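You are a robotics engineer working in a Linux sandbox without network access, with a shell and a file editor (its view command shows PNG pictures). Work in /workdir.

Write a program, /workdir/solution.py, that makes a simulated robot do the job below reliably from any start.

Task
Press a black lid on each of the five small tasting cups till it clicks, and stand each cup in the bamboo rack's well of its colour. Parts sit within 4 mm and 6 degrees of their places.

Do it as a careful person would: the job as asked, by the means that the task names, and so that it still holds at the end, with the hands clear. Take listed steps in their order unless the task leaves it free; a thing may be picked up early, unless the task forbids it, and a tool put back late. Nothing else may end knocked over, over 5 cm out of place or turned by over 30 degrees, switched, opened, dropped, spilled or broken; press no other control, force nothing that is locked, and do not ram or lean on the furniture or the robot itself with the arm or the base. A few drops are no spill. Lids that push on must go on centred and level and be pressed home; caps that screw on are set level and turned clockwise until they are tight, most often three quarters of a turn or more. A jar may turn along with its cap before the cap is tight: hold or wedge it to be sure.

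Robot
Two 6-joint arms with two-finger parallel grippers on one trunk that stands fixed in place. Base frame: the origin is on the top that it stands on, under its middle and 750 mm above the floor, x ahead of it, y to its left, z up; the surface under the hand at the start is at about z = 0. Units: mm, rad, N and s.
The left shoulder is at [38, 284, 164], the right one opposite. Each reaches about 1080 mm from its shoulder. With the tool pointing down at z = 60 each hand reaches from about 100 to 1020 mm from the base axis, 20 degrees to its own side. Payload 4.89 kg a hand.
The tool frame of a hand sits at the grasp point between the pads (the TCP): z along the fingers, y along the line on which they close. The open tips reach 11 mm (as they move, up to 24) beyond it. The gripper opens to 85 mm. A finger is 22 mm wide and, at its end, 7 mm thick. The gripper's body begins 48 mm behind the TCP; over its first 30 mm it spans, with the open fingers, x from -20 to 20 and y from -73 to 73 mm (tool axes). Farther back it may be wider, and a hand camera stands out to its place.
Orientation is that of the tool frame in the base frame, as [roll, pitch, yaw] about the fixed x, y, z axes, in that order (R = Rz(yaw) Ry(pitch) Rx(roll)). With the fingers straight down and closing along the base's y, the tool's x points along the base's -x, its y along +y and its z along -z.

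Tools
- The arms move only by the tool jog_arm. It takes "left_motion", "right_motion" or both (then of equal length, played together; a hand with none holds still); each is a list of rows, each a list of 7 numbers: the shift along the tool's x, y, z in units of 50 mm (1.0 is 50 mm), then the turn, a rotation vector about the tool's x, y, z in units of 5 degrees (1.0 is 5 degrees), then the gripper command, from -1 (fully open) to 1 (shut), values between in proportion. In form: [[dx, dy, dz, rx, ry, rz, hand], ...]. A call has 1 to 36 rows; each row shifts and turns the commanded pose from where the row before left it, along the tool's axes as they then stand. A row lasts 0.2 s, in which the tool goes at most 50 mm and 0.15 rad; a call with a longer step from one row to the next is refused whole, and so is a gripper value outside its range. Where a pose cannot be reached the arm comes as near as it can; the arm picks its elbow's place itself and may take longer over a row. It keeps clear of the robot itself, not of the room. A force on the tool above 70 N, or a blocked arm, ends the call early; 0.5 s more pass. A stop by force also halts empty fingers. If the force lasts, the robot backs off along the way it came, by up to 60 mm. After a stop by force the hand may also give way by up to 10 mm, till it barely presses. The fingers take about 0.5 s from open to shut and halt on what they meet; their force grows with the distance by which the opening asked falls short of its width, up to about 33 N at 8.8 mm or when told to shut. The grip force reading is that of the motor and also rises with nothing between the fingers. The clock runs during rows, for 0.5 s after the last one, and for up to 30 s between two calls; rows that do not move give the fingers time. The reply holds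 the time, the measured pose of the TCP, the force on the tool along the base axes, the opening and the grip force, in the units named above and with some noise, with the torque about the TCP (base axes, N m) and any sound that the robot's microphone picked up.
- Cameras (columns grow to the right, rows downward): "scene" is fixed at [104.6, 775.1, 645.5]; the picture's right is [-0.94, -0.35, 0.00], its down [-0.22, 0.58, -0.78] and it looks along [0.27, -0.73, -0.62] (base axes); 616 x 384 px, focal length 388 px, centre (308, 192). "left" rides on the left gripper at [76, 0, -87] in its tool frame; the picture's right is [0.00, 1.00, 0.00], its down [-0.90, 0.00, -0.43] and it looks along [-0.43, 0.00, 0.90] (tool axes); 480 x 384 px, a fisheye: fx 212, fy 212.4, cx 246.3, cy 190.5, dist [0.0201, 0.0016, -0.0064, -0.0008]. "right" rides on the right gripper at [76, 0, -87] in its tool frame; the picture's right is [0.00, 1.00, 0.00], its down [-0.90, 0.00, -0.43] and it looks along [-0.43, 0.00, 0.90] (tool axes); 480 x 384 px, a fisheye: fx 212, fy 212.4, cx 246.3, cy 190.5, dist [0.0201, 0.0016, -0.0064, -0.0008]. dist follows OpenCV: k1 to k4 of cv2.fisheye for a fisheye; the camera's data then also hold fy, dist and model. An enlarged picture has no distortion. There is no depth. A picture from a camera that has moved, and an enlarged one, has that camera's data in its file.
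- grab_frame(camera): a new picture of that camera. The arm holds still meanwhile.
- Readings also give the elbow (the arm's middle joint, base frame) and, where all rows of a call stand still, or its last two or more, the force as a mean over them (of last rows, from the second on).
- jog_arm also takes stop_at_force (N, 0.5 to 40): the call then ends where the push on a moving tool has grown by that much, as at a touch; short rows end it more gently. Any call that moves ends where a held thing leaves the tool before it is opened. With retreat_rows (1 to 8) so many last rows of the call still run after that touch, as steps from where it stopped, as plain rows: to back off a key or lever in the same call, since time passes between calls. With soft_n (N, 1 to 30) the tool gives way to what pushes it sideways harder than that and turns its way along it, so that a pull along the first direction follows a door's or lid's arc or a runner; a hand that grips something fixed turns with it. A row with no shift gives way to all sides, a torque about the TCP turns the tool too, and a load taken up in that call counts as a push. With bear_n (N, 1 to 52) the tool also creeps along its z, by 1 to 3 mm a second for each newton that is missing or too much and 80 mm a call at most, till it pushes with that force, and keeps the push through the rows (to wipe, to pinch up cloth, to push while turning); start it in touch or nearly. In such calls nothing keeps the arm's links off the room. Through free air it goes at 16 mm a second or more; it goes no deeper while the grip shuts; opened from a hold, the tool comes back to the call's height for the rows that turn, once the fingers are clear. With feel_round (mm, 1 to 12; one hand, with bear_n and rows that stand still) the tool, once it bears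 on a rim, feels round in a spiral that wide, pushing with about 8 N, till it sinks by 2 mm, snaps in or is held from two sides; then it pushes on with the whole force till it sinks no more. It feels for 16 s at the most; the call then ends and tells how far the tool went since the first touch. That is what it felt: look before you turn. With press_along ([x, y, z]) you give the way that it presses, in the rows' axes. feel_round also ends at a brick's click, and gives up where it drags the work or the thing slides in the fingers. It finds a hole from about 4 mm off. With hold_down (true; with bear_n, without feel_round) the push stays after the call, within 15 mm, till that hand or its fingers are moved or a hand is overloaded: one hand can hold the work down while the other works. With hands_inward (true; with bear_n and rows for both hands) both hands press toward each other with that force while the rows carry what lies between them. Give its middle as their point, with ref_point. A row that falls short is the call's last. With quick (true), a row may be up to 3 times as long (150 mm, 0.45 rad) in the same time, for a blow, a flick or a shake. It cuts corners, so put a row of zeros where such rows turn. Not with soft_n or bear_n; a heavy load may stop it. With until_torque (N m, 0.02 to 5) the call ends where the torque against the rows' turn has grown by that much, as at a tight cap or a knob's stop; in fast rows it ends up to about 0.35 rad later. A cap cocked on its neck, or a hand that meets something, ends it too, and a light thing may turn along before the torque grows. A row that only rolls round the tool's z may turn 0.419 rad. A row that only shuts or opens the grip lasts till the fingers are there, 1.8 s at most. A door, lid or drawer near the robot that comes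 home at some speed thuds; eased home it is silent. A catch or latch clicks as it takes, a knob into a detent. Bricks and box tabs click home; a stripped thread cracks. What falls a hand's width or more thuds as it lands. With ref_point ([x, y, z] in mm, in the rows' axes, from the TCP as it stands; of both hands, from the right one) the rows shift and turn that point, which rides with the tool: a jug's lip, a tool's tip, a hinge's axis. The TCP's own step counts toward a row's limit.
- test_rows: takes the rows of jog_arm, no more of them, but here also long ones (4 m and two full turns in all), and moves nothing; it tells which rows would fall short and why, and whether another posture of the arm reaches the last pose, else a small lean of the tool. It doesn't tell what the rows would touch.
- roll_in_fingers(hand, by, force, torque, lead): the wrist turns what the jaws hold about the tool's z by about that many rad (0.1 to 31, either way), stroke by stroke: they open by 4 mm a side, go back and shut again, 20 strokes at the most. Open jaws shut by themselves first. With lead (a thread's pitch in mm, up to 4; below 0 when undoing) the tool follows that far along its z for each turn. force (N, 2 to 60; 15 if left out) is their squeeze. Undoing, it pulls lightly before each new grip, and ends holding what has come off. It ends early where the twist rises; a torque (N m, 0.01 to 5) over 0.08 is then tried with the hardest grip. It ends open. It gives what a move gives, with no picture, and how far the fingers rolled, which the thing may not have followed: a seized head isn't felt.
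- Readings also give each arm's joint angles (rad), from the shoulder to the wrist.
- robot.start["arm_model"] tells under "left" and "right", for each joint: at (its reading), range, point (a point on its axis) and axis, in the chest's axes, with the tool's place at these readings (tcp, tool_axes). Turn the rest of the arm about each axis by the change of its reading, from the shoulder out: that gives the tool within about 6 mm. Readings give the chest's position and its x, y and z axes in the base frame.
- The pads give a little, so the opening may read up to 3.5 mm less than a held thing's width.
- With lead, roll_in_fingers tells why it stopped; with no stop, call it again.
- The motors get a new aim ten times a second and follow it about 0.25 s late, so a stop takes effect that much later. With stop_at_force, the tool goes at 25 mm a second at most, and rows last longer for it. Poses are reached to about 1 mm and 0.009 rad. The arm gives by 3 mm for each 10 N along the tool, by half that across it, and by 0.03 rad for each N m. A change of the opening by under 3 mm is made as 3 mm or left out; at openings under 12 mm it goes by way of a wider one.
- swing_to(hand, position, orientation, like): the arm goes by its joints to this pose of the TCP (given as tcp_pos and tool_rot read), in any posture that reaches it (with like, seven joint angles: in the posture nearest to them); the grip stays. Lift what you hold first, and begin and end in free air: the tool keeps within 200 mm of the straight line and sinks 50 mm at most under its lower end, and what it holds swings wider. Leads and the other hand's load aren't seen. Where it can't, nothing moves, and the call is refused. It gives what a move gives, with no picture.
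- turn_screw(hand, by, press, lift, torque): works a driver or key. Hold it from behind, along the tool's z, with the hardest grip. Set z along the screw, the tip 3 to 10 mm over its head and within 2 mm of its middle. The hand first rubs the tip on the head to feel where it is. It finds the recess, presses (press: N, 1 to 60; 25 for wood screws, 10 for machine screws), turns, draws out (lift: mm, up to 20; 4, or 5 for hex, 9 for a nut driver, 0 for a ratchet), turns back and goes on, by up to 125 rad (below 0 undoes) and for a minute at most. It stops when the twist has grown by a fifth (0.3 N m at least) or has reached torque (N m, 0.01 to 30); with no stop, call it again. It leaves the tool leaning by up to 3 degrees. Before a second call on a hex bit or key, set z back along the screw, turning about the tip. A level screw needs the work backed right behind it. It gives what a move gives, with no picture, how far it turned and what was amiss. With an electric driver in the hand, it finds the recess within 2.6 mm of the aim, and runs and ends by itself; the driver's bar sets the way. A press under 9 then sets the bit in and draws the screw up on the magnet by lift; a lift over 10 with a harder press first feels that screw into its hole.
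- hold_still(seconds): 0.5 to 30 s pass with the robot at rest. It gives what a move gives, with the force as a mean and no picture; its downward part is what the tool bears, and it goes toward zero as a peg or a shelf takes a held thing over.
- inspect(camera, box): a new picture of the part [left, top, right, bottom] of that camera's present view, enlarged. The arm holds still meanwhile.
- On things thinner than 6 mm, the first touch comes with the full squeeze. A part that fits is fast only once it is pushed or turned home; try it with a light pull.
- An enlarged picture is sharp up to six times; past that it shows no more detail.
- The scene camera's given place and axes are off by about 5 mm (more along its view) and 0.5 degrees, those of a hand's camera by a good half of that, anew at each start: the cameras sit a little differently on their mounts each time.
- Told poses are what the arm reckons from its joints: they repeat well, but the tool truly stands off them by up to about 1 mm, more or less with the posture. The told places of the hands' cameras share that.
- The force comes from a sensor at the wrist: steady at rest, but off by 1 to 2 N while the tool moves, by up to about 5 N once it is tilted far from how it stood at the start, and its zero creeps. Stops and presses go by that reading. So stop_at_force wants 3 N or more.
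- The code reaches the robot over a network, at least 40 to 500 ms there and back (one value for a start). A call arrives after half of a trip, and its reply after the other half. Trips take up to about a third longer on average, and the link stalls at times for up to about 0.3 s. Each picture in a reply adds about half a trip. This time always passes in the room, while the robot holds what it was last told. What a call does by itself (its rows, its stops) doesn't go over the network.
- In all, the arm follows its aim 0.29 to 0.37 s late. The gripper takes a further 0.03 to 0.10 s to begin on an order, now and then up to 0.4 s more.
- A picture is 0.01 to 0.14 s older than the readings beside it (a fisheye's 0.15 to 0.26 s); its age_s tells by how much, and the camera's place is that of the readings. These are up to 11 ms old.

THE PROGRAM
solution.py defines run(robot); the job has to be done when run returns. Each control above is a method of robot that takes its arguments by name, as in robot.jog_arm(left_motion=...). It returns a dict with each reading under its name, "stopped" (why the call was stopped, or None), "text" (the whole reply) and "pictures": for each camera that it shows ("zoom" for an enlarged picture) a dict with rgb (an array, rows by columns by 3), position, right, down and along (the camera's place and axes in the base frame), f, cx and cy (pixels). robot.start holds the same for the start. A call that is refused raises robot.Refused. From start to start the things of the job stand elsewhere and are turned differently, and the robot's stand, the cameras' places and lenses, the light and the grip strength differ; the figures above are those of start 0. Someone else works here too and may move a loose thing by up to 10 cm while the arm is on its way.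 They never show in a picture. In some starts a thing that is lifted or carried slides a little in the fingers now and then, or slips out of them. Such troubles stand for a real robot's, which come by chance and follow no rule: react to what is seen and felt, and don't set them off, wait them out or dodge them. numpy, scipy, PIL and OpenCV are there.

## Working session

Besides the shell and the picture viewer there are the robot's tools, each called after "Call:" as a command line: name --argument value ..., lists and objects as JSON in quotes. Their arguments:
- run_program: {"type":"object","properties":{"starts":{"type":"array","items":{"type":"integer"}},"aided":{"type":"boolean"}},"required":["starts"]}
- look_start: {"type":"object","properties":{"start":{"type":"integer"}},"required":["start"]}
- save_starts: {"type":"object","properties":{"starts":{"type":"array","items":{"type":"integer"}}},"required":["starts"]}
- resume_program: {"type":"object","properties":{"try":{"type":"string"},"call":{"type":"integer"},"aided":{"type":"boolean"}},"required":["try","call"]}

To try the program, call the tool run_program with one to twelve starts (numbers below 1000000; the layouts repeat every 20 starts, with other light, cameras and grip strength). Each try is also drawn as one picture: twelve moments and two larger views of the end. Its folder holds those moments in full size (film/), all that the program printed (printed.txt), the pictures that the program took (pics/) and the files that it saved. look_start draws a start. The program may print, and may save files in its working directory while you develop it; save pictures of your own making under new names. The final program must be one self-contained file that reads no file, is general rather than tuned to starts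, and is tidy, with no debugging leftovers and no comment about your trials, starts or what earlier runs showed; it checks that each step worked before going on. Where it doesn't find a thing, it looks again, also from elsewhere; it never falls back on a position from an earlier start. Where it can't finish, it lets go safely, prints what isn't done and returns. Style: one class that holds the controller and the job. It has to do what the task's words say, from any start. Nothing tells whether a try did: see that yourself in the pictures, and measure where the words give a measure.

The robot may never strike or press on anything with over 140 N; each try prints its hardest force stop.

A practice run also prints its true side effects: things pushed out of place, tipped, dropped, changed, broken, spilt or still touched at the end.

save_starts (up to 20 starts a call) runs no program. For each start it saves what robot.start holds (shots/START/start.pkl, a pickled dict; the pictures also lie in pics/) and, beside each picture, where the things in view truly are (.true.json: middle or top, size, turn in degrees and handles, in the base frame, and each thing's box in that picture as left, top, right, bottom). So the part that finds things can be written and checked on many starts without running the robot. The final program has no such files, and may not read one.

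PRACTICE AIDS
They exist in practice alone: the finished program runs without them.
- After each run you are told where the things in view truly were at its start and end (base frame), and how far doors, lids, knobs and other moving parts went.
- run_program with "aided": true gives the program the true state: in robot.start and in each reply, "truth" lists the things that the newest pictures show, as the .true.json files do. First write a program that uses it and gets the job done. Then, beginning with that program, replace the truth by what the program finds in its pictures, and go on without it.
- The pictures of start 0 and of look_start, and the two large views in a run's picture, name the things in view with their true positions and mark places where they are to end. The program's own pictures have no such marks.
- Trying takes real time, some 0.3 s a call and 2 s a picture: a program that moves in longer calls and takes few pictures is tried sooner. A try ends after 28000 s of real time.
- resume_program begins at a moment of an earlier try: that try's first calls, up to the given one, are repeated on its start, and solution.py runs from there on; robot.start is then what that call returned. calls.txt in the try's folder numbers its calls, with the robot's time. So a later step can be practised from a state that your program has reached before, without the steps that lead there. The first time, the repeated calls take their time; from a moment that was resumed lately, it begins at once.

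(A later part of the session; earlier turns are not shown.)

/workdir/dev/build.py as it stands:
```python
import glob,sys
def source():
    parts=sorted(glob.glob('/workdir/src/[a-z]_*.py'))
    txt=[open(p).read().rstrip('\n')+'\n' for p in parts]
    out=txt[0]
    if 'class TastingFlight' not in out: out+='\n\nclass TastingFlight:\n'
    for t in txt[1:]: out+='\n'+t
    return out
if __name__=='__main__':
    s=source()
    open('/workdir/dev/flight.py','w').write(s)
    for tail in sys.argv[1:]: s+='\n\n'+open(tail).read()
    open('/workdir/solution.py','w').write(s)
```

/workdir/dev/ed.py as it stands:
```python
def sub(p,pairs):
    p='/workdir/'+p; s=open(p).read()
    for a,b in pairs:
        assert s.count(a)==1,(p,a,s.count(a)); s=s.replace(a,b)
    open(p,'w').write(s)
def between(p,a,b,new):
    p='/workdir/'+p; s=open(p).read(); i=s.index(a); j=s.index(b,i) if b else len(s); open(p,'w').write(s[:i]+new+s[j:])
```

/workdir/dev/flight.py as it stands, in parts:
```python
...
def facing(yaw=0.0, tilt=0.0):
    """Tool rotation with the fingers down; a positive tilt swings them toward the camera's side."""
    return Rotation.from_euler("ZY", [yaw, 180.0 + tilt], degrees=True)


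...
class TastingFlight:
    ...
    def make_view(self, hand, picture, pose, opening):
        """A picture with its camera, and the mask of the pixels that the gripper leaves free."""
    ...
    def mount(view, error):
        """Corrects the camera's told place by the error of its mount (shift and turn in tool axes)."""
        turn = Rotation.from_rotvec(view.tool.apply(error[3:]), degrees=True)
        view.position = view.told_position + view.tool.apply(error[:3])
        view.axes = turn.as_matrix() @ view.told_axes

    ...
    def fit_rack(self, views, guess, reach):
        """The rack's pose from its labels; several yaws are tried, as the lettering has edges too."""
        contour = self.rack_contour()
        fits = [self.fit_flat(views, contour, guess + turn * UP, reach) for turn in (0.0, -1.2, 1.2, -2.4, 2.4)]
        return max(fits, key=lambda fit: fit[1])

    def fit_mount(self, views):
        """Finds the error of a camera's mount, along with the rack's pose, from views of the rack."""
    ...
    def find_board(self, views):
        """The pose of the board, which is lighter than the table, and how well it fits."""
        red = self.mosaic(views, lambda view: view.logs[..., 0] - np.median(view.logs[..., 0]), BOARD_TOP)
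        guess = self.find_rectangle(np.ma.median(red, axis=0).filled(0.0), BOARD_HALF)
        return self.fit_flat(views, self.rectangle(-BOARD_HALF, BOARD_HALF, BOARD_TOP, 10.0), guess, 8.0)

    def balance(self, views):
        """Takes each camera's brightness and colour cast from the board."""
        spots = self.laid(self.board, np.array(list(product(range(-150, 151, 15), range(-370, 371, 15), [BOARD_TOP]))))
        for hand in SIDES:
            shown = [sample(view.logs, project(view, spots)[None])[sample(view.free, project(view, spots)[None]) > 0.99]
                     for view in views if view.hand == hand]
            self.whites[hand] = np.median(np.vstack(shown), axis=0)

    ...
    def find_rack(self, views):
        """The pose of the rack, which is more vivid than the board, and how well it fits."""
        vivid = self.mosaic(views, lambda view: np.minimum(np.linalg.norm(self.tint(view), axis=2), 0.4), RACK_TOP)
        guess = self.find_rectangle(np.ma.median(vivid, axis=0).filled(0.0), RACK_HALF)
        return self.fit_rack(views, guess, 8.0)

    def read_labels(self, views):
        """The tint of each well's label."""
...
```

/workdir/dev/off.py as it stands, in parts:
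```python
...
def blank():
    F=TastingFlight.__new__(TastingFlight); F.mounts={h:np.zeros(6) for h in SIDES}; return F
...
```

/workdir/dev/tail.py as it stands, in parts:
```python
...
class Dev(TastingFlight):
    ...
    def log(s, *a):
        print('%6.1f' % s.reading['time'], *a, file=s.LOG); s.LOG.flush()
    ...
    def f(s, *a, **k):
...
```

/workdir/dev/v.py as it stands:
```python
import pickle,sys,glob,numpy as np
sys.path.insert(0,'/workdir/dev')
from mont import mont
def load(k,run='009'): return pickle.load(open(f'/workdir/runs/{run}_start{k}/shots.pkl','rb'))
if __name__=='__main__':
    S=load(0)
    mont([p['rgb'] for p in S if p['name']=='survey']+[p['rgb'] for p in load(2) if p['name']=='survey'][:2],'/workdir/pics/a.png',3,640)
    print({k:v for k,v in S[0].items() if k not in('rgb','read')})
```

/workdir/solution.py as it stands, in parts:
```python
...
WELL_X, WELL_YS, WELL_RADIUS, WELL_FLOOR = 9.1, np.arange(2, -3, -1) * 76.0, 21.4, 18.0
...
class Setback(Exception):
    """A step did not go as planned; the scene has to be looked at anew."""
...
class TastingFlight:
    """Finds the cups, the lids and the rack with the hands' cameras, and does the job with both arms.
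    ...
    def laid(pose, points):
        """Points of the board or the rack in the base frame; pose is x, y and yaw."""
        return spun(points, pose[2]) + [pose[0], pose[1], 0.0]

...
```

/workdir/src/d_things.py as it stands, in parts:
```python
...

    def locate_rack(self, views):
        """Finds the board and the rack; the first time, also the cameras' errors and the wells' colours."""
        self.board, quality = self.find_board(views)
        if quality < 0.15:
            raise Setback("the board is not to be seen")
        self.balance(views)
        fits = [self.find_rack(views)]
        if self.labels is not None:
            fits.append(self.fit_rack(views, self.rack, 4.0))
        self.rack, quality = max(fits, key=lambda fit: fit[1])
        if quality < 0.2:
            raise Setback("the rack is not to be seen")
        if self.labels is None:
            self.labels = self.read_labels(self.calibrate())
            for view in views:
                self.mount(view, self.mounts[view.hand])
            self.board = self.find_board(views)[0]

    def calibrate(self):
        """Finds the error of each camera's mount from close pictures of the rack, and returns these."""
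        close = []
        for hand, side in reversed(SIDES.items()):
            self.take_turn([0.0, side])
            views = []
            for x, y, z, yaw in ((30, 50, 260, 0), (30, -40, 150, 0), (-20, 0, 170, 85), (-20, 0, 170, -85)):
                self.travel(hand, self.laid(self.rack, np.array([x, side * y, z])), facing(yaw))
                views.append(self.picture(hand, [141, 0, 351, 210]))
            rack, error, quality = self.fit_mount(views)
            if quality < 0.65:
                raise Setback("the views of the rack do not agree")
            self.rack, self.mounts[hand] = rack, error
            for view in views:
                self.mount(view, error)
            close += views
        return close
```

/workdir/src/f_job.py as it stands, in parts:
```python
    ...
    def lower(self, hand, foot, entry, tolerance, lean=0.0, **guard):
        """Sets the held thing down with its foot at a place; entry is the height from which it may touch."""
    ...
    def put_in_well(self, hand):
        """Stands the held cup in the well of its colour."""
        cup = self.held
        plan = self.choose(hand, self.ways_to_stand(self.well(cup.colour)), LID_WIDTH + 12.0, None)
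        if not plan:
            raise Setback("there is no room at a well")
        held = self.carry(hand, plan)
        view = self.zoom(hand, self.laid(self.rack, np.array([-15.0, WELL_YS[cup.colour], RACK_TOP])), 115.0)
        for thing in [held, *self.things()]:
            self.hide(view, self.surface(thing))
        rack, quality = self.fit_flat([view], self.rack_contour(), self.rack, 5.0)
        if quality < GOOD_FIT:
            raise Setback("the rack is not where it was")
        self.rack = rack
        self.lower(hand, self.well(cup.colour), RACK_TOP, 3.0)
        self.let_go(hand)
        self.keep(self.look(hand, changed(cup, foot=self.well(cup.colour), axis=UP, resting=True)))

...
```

View /workdir/pics/a.png

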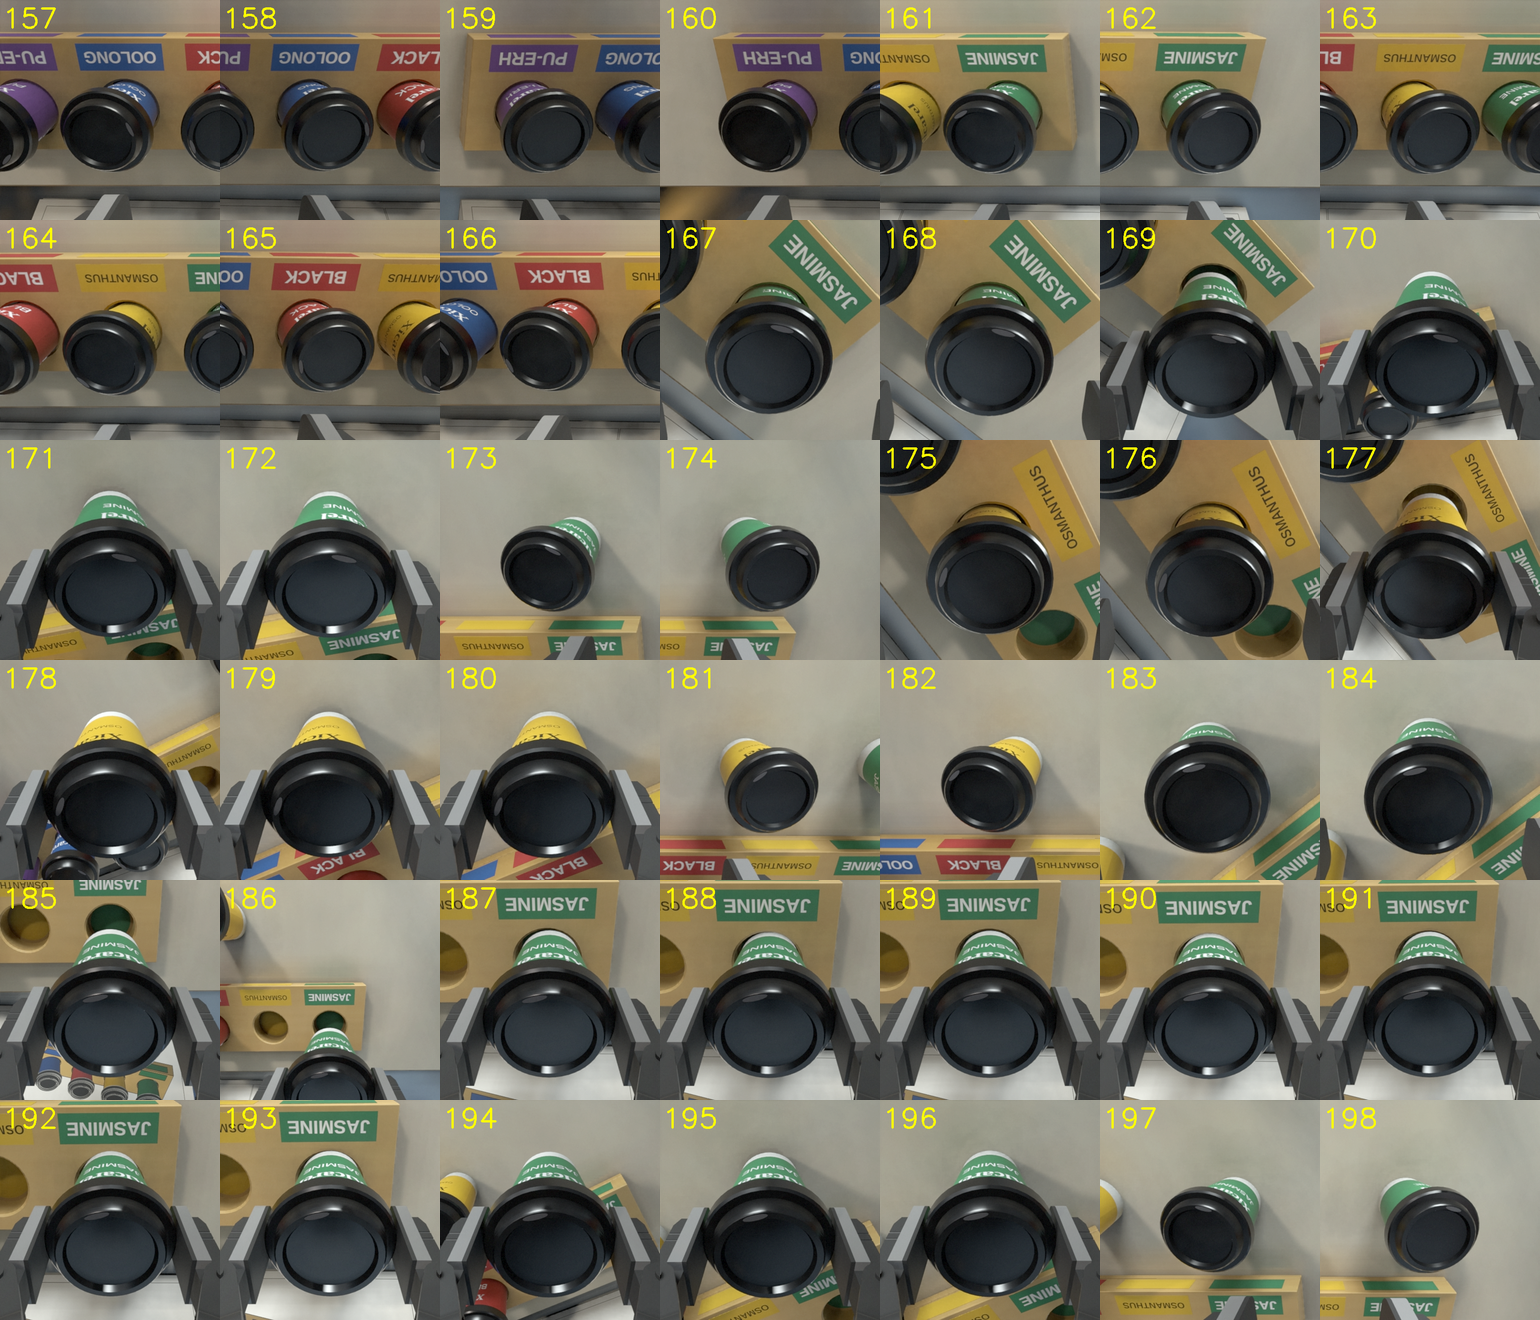

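```bash
cd /workdir/dev; cat > rp.py <<'EOF'
from off import *
import glob,json
class Run:
    def __init__(s,run):
        s.fs=sorted(glob.glob(f'/workdir/runs/{run}/pics/*_zoom.png')); s.F=F=blank(); F.whites={}; F.cups={}; F.lids=[]; F.clicked=set(); F.chance=np.random.default_rng(0)
        V=s.survey(1); F.board=F.find_board(V)[0]; F.balance(V); F.rack,q=F.find_rack(V); s.first=(F.rack.round(1),round(q,2)); CV=[]; s.cal=[]
        for h,n in (('right',13),('left',17)):
            C=[s.view(n+k,h,y) for k,y in enumerate((0,0,85,-85))]; CV+=C
            F.rack,F.mounts[h],q=F.fit_mount(C); s.cal.append((F.rack.round(2),round(q,2)))
        for v in CV: F.mount(v,F.mounts[v.hand])
        F.labels=F.read_labels(CV)
    def view(s,n,hand,yaw=0,op=85):
        p=json.load(open(s.fs[n-1][:-3]+'json')); p['rgb']=np.ascontiguousarray(cv2.imread(s.fs[n-1])[...,::-1]); t=facing(yaw)
        v=s.F.make_view(hand,p,(np.array(p['position'])-t.apply([76,0,-87]),t),op); v.rgb=p['rgb']; return v
    def survey(s,n): return [s.view(n+k,'left' if k<6 else 'right') for k in range(12)]
    def surveys(s):
        P=[json.load(open(f[:-3]+'json')) for f in s.fs]
        ok=[abs(p['position'][2]-407)<4 for p in P]; out=[]; n=0
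        while n<len(P)-11:
            if all(ok[n:n+12]): out.append(n+1); n+=12
            else: n+=1
        return out
if __name__=='__main__':
    for run in sys.argv[1:]:
        R=Run(run); F=R.F; print(run,R.first,R.cal); rack=F.rack.copy()
        for n in R.surveys()[1:]:
            V=R.survey(n); F.balance(V); a=F.find_rack(V); b=F.fit_rack(V,rack,4.0)
            print('  ',n,'find',(a[0]-rack).round(2),round(a[1],2),'kept',(b[0]-rack).round(2),round(b[1],2))
EOF
python3 rp.py 028_start108 028_start102 028_start104
```

```text
028_start108 (array([458.1, -27.4,   0.2]), np.float32(0.48)) [(array([458.16, -27.  ,   0.17]), np.float32(0.97)), (array([459.1 , -25.72,   0.13]), np.float32(0.98))]
   145 find [-1.9  -0.02  0.45] 0.5 kept [-1.97  0.38  1.1 ] 0.52
   199 find [-0.73 -0.32 -0.09] 0.49 kept [-0.73 -0.15 -0.02] 0.48
   235 find [-1.27 -0.3   0.06] 0.47 kept [-1.39 -0.22  0.19] 0.47
028_start102 (array([456.5,  26.1,   0. ]), np.float32(0.5)) [(array([458.65,  23.69,  -0.11]), np.float32(0.92)), (array([457.51,  23.8 ,  -0.09]), np.float32(0.99))]
   68 find [ 0.66 -0.04  0.02] 0.77 kept [0.68 0.   0.11] 0.78
   129 find [0.58 0.14 0.15] 0.73 kept [0.65 0.15 0.16] 0.73
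   221 find [0.36 0.06 0.12] 0.74 kept [0.43 0.08 0.17] 0.73
028_start104 (array([409.8,  22.6,  -0. ]), np.float32(0.67)) [(array([408.64,  25.02,   0.27]), np.float32(0.98)), (array([407.57,  23.86,  -0.06]), np.float32(0.91))]
   43 find [0.35 1.05 0.16] 0.75 kept [0.34 1.06 0.16] 0.75
   177 find [0.28 0.91 0.23] 0.67 kept [0.23 0.8  0.13] 0.67
```

```bash
cd /workdir/dev; cat > e1.py <<'EOF'
from ed import *
between('src/d_things.py','    def locate_rack(self, views):','    def calibrate(self):','''    def locate_rack(self, views):
        """Finds the board and the rack; a rack that is new or has moved is measured from close by."""
        self.board, quality = self.find_board(views)
        if quality < 0.15:
            raise Setback("the board is not to be seen")
        self.balance(views)
        rack, quality = self.find_rack(views)
        if self.labels is not None:
            near, fit = self.fit_rack(views, self.rack, 4.0)
            if fit > 0.8 * quality and np.linalg.norm((near - self.rack)[:2]) < 5.0:
                return
        if quality < 0.2:
            raise Setback("the rack is not to be seen")
        self.rack, self.labels = rack, None
        self.labels = self.read_labels(self.calibrate())
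        for view in views:
            self.mount(view, self.mounts[view.hand])
        self.board = self.find_board(views)[0]

''')
sub('src/f_job.py',[('''        self.rack = rack
        self.lower(''','''        spot = np.array([WELL_X, WELL_YS[cup.colour], 0.0])
        self.rack = self.rack + self.laid(rack, spot) - self.laid(self.rack, spot)
        self.lower(''')])
EOF
python3 e1.py; cat > mv.py <<'EOF'

def mv_locate(s, views):
    if s.labels is not None and len(s.clicked) == 5 and not hasattr(s, 'faked'):
        s.faked = 1; s.log('## odd rack was', s.rack); s.rack = s.rack + [15.0, -20.0, 3.0]
    TastingFlight.locate_rack(s, views); s.log('## odd rack', s.rack)
Dev.locate_rack = mv_locate
EOF
cat tail.py mv.py > tail_mv.py; cd ..; python3 dev/build.py dev/tail_mv.py; python3 -c "import ast;ast.parse(open('/workdir/solution.py').read())"; grep -n "def put_in_well" -A22 solution.py
```

```text
1304:    def put_in_well(self, hand):
1305-        """Stands the held cup in the well of its colour."""
1306-        cup = self.held
1307-        plan = self.choose(hand, self.ways_to_stand(self.well(cup.colour)), LID_WIDTH + 12.0, None)
1308-        if not plan:
1309-            raise Setback("there is no room at a well")
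1310-        held = self.carry(hand, plan)
1311-        view = self.zoom(hand, self.laid(self.rack, np.array([-15.0, WELL_YS[cup.colour], RACK_TOP])), 115.0)
1312-        for thing in [held, *self.things()]:
1313-            self.hide(view, self.surface(thing))
1314-        rack, quality = self.fit_flat([view], self.rack_contour(), self.rack, 5.0)
1315-        if quality < GOOD_FIT:
1316-            raise Setback("the rack is not where it was")
1317-        spot = np.array([WELL_X, WELL_YS[cup.colour], 0.0])
1318-        self.rack = self.rack + self.laid(rack, spot) - self.laid(self.rack, spot)
1319-        self.lower(hand, self.well(cup.colour), RACK_TOP, 3.0)
1320-        self.let_go(hand)
1321-        self.keep(self.look(hand, changed(cup, foot=self.well(cup.colour), axis=UP, resting=True)))
1322-
1323-    # ------------------------------------------------------------------ the job
1324-
1325-    def is_home(self, cup):
1326-        """Whether a cup stands upright in its well."""
```

```bash
cd /workdir/dev; python3 - <<'EOF'
from ed import *
sub('src/f_job.py',[('self.rack = self.rack + self.laid(rack, spot) - self.laid(self.rack, spot)','self.rack[:2] += (self.laid(rack, spot) - self.laid(self.rack, spot))[:2]')])
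EOF
cd ..; python3 dev/build.py dev/tail_mv.py; grep -c "self.rack\[:2\] +=" solution.py
```

```text
1
```

Call:
run_program --starts '[108,103]' --aided true

```text
start 108: the program ran to its end; ended at 876 s after 566 calls; force stops 0; side effects: none; picture: runs/030_start108/film.png
truly, at the start (base frame, mm): green tasting cup middle [227.0, -63.0, 44.0], turned 29.0 degrees; yellow tasting cup middle [365.0, -259.0, 44.0], turned -170.0 degrees; red tasting cup middle [228.0, 63.0, 44.0], turned 82.0 degrees; blue tasting cup middle [304.0, 171.0, 44.0], turned 156.0 degrees; purple tasting cup middle [340.0, 26.0, 44.0], turned 62.0 degrees; small sip lid middle [399.0, 268.0, 20.0], turned -176.0 degrees; small sip lid middle [533.0, 314.0, 20.0], turned -164.0 degrees; small sip lid middle [299.0, -72.0, 20.0], turned 86.0 degrees; small sip lid middle [514.0, -362.0, 20.0], turned -45.0 degrees; small sip lid middle [284.0, 321.0, 20.0], turned 74.0 degrees; tasting flight leaflet middle [670.0, -5.0, 133.0], turned -91.0 degrees; sip flap middle [839.0, -330.0, 162.0], turned to 0.0 degrees (shut 0.0, open 184.0); cup lid middle [840.0, -302.0, 153.0], turned -2.0 degrees; sip flap middle [835.0, -207.0, 162.0], turned to 0.0 degrees (shut 0.0, open 184.0); bamboo tasting rack middle [458.0, -26.0, 25.0], turned -90.0 degrees; sip flap middle [841.0, 231.0, 162.0], turned to 0.0 degrees (shut 0.0, open 184.0)
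truly, at the end (base frame, mm): green tasting cup middle [467.0, 126.0, 50.0], turned 11.0 degrees; yellow tasting cup middle [468.0, 50.0, 50.0], turned -109.0 degrees; red tasting cup middle [468.0, -25.0, 50.0], turned -16.0 degrees; blue tasting cup middle [467.0, -101.0, 50.0], turned 116.0 degrees; purple tasting cup middle [467.0, -179.0, 50.0], turned -28.0 degrees; small sip lid middle [468.0, -25.0, 84.0], turned 45.0 degrees; small sip lid middle [467.0, -179.0, 84.0], turned 120.0 degrees; small sip lid middle [468.0, 50.0, 84.0], turned -154.0 degrees; small sip lid middle [467.0, 126.0, 84.0], turned -92.0 degrees; small sip lid middle [467.0, -101.0, 84.0], turned 50.0 degrees; cup lid middle [802.0, 391.0, 153.0], turned -15.0 degrees; sip flap middle [839.0, -330.0, 162.0], turned to 0.0 degrees (shut 0.0, open 184.0); water jug middle [565.0, -660.0, 95.0], turned -90.0 degrees; cup lid middle [840.0, -302.0, 153.0], turned -2.0 degrees; cup lid middle [843.0, 258.0, 153.0], turned -6.0 degrees; paper cup middle [802.0, 391.0, 75.0], turned -15.0 degrees
truly, parts that move: sip flap turns from 0 (shut) to 184 (open) degrees: 0 at the start, 0 to 0 on the way, 0 at the end; sip flap turns from 0 (shut) to 184 (open) degrees: 0 at the start, 0 to 0 on the way, 0 at the end; sip flap turns from 0 (shut) to 184 (open) degrees: 0 at the start, 0 to 0 on the way, 0 at the end; sip flap turns from 0 (shut) to 184 (open) degrees: 0 at the start, 0 to 0 on the way, 0 at the end; sip flap turns from 0 (shut) to 184 (open) degrees: 0 at the start, 0 to 0 on the way, 0 at the end; sip flap turns from 0 (shut) to 184 (open) degrees: 0 at the start, 0 to 0 on the way, 0 at the end
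Looking again: a thing is not where it was
All five cups are lidded and in their wells.

start 103: the program ran to its end; ended at 821 s after 481 calls; force stops 0; side effects: none; picture: runs/030_start103/film.png
truly, at the start (base frame, mm): green tasting cup middle [346.0, 44.0, 44.0], turned 46.0 degrees; yellow tasting cup middle [246.0, 121.0, 44.0], turned -24.0 degrees; red tasting cup middle [333.0, 204.0, 44.0], turned 0.0 degrees; blue tasting cup middle [353.0, -98.0, 44.0], turned -4.0 degrees; purple tasting cup middle [242.0, 221.0, 44.0], turned -165.0 degrees; small sip lid middle [408.0, 294.0, 20.0], turned -90.0 degrees; small sip lid middle [525.0, 299.0, 20.0], turned 108.0 degrees; small sip lid middle [234.0, -75.0, 20.0], turned 86.0 degrees; small sip lid middle [531.0, -298.0, 20.0], turned -151.0 degrees; small sip lid middle [268.0, 317.0, 20.0], turned 85.0 degrees; tasting flight leaflet middle [670.0, -14.0, 133.0], turned -92.0 degrees; bamboo tasting rack middle [458.0, 24.0, 25.0], turned -90.0 degrees; sip flap middle [783.0, 407.0, 162.0], turned to 0.0 degrees (shut 0.0, open 184.0); cup lid middle [797.0, 431.0, 153.0], turned -30.0 degrees; cream work board middle [388.0, 24.0, 6.0], turned -90.0 degrees; cup lid middle [818.0, -303.0, 153.0], turned 13.0 degrees
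truly, at the end (base frame, mm): green tasting cup middle [467.0, 176.0, 50.0], turned 61.0 degrees; yellow tasting cup middle [467.0, 100.0, 50.0], turned -142.0 degrees; red tasting cup middle [467.0, 24.0, 50.0], turned -44.0 degrees; blue tasting cup middle [467.0, -51.0, 50.0], turned -48.0 degrees; purple tasting cup middle [467.0, -128.0, 50.0], turned -105.0 degrees; small sip lid middle [467.0, 24.0, 84.0], turned -104.0 degrees; small sip lid middle [467.0, 176.0, 84.0], turned 108.0 degrees; small sip lid middle [467.0, -51.0, 84.0], turned 28.0 degrees; small sip lid middle [467.0, 100.0, 84.0], turned 130.0 degrees; small sip lid middle [467.0, -128.0, 84.0], turned 130.0 degrees; sip flap middle [783.0, 407.0, 162.0], turned to 0.0 degrees (shut 0.0, open 184.0); cup lid middle [797.0, 431.0, 153.0], turned -30.0 degrees; water jug middle [565.0, -610.0, 95.0], turned -90.0 degrees; sip flap middle [824.0, -330.0, 162.0], turned to 0.0 degrees (shut 0.0, open 184.0); cup lid middle [818.0, -303.0, 153.0], turned 13.0 degrees; paper cup middle [290.0, -520.0, 75.0], turned -105.0 degrees
truly, parts that move: sip flap turns from 0 (shut) to 184 (open) degrees: 0 at the start, 0 to 0 on the way, 0 at the end; sip flap turns from 0 (shut) to 184 (open) degrees: 0 at the start, 0 to 0 on the way, 0 at the end; sip flap turns from 0 (shut) to 184 (open) degrees: 0 at the start, 0 to 0 on the way, 0 at the end; sip flap turns from 0 (shut) to 184 (open) degrees: 0 at the start, 0 to 0 on the way, 0 at the end; sip flap turns from 0 (shut) to 184 (open) degrees: 0 at the start, 0 to 0 on the way, 0 at the end
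Looking again: a thing is not where it was
All five cups are lidded and in their wells.
```

```bash
cd /workdir; python3 dev/sum.py 030 v; grep -h -A1 " mount " runs/030*/log.txt | grep mount | cut -c1-160
```

```text
030_start103 S@0 {rack [458.5 23. 0. ]} LP s17 LR s21 LB s15 LG s20 
   386 !! look a thing is not where it was pic 78 ['lid [ 522.6 -297.4 11.9] ax[ 0.2 -0.2] q0.07', 'lid [ 519.8 -298.4 11.9] ax[ 0.1 -0.2] q0.05']
    S@392 {rack [458.5 23. 0. ]} LY s19 WG WY WR WB WP S@711 {rack was [458.3 23.3 0. ]} {rack [458.4 23.1 0.1]}
030_start108 S@0 {rack [459.1 -25.9 -0.1]} <165 grip left> put_ put_ <215 lower left> put_ LY s20 
   329 !! look a thing is not where it was pic 75 ['lid [405.4 273.8 12. ] ax[ 0.1 -0.1] q0.03', 'lid [410.6 281.8 12. ] ax[ 0.1 -0. ] q0.03']
    S@334 {rack [459.1 -25.9 -0.1]} LB s15 LR s17 LG s22 LP s14 WB WP WG WY WR S@767 {rack was [459.2 -25.8 -0.1]} {rack [459. -25.9 0. ]}
  51.2 mount (array([457.3,  24.7,   0.1]), array([-2.2,  0.1,  4.5,  0.2,  0.2,  0.3]), np.float32(0.94592816))
  74.7 mount (array([458.5,  23. ,   0. ]), array([-0.4,  0.1, -1.3,  0.2, -0.5, -0.1]), np.float32(0.93835527))
 758.8 mount (array([457.1,  24.5,   0. ]), array([-1.8,  0.1,  4.3,  0.3,  0.1,  0.4]), np.float32(0.88278973))
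 780.4 mount (array([458.4,  23.1,   0.1]), array([-1.5, -0.1, -1.5,  0.1, -0.2, -0.2]), np.float32(0.8959639))
  46.4 mount (array([458. , -26.8,   0.2]), array([ 1.3,  0.2, -3.1, -0.2,  0.3, -0.3]), np.float32(0.98115575))
  66.6 mount (array([459.1, -25.9,  -0.1]), array([ 0.4,  0.2,  0.7, -0.1, -0.2, -0.1]), np.float32(0.9828349))
 810.6 mount (array([458.1, -27. ,   0. ]), array([ 0.1,  0.6, -3.3, -0.1,  0.5, -0.2]), np.float32(0.96365917))
 830.9 mount (array([459. , -25.9,   0. ]), array([ 0.6,  0.2,  0.6, -0. , -0.3, -0.1]), np.float32(0.9679043))
```

```bash
cd /workdir; awk '$1>206 && $1<228' runs/030_start108/log.txt | cut -c1-200; python3 dev/build.py; cp solution.py dev/sol_v031.py; grep -n -i "open(\|pickle\|truth\|debug\|start [0-9]\|trial\|TODO" solution.py; awk 'length>120' solution.py | wc -l; tail -32 solution.py
```

```text
 207.3    look_in_hand p51 Y [ 358.5 -157.3  105.2] ax[-0.2 -0.3] q0.62 err[-0.6 -1.5  1.2] t1 [62] Y [-0.9 -0.3 69.1] ax[   2.   -1. -100.] q0.62
 207.3 lower right [ 357.7 -157.2   12. ] 16.000000000000007 6.0 0.0 6.0 Y [-0.9 -0.3 69.1] ax[   2.   -1. -100.] q0.62
 212.4      mv r f [358.3, -156.8, 90.0] F [-0.8, 1.0, 0.1] op 48.4 ask 47.5 1.9  
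 212.4    look_in_hand p52 Y [ 358.  -157.    20.9] ax[ 0. -1.] q0.65 err[ 0.  -1.6  0.9] t1 [65] Y [-0.7 -0.5 69.1] ax[   1.   -1. -100.] q0.65
 215.0      mv r lower [358.1, -156.9, 80.2] F [-1.2, 0.8, 0.6] op 48.4 ask 47.5 2.0 stopped in row 8 (right hand): the held thing left the tool; 
 215.0    look_in_hand p53 Y [ 358.8 -157.6   11.4] ax[-0.6 -0.2] q0.67 err[ 0.5 -1.7 -1.6] t0 [67] Y [-1.6 -1.  68.7] ax[   2.   -0. -100.] q0.67
 217.0      mv r grip [358.2, -156.9, 80.3] F [-1.4, 0.7, 0.9] op 63.1 ask 63.0 0.0  
 223.6    examine p55 Y [ 358.  -157.2   12. ] ax[0. 0.] q0.69 err[ 0.  -1.2  0. ] t0 [59 59 69 67 71] 
 223.6 pick R [228.6  62.8  12. ] ax[0. 0.] q0.68 
 227.0    choose left (array([228.6,  62.8,  81.1]), array([15., -0.]), 'room 53.6')
272:            def misses(trial):
273:                return np.concatenate([((image(view, trial, points)[0] - found) * normals).sum(axis=1) / noise
276:            def residuals(trial):
277:                miss = misses(trial)
278:                return np.append(np.sign(miss) * np.sqrt(weights * np.log1p(miss ** 2)), (trial - guess) / spread)
0
        self.note_loose_lids()
        if stalls >= 2:
            self.do_first(self.neighbours())
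        for _ in range(20):
            if not self.do_first(self.chores(stalls >= PATIENCE - 2)):
                break

    def run(self):
        """Surveys and works in rounds, till a survey shows the job done or the rounds bring nothing more."""
        best = stalls = 0
        while self.surveys < ROUNDS and stalls < PATIENCE:
            slipped = False
            try:
                self.survey()
                if not self.undone():
                    break
                self.work(stalls)
            except (Setback, self.robot.Refused) as setback:
                print("Looking again:", setback)
                slipped = bool(self.held) and not self.holds(self.held.hand)
                self.recover()
            score = len(self.clicked) + sum(self.is_ready(cup) and self.is_home(cup) for cup in self.cups.values())
            best, stalls = max(best, score), 0 if score > best else stalls + (not slipped)
        for hand in SIDES:
            with suppress(Setback, self.robot.Refused):
                self.rest(hand)
        faults = self.undone()
        print("Not done: " + "; ".join(faults) if faults else "All five cups are lidded and in their wells.")


def run(robot):
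    TastingFlight(robot).run()
```

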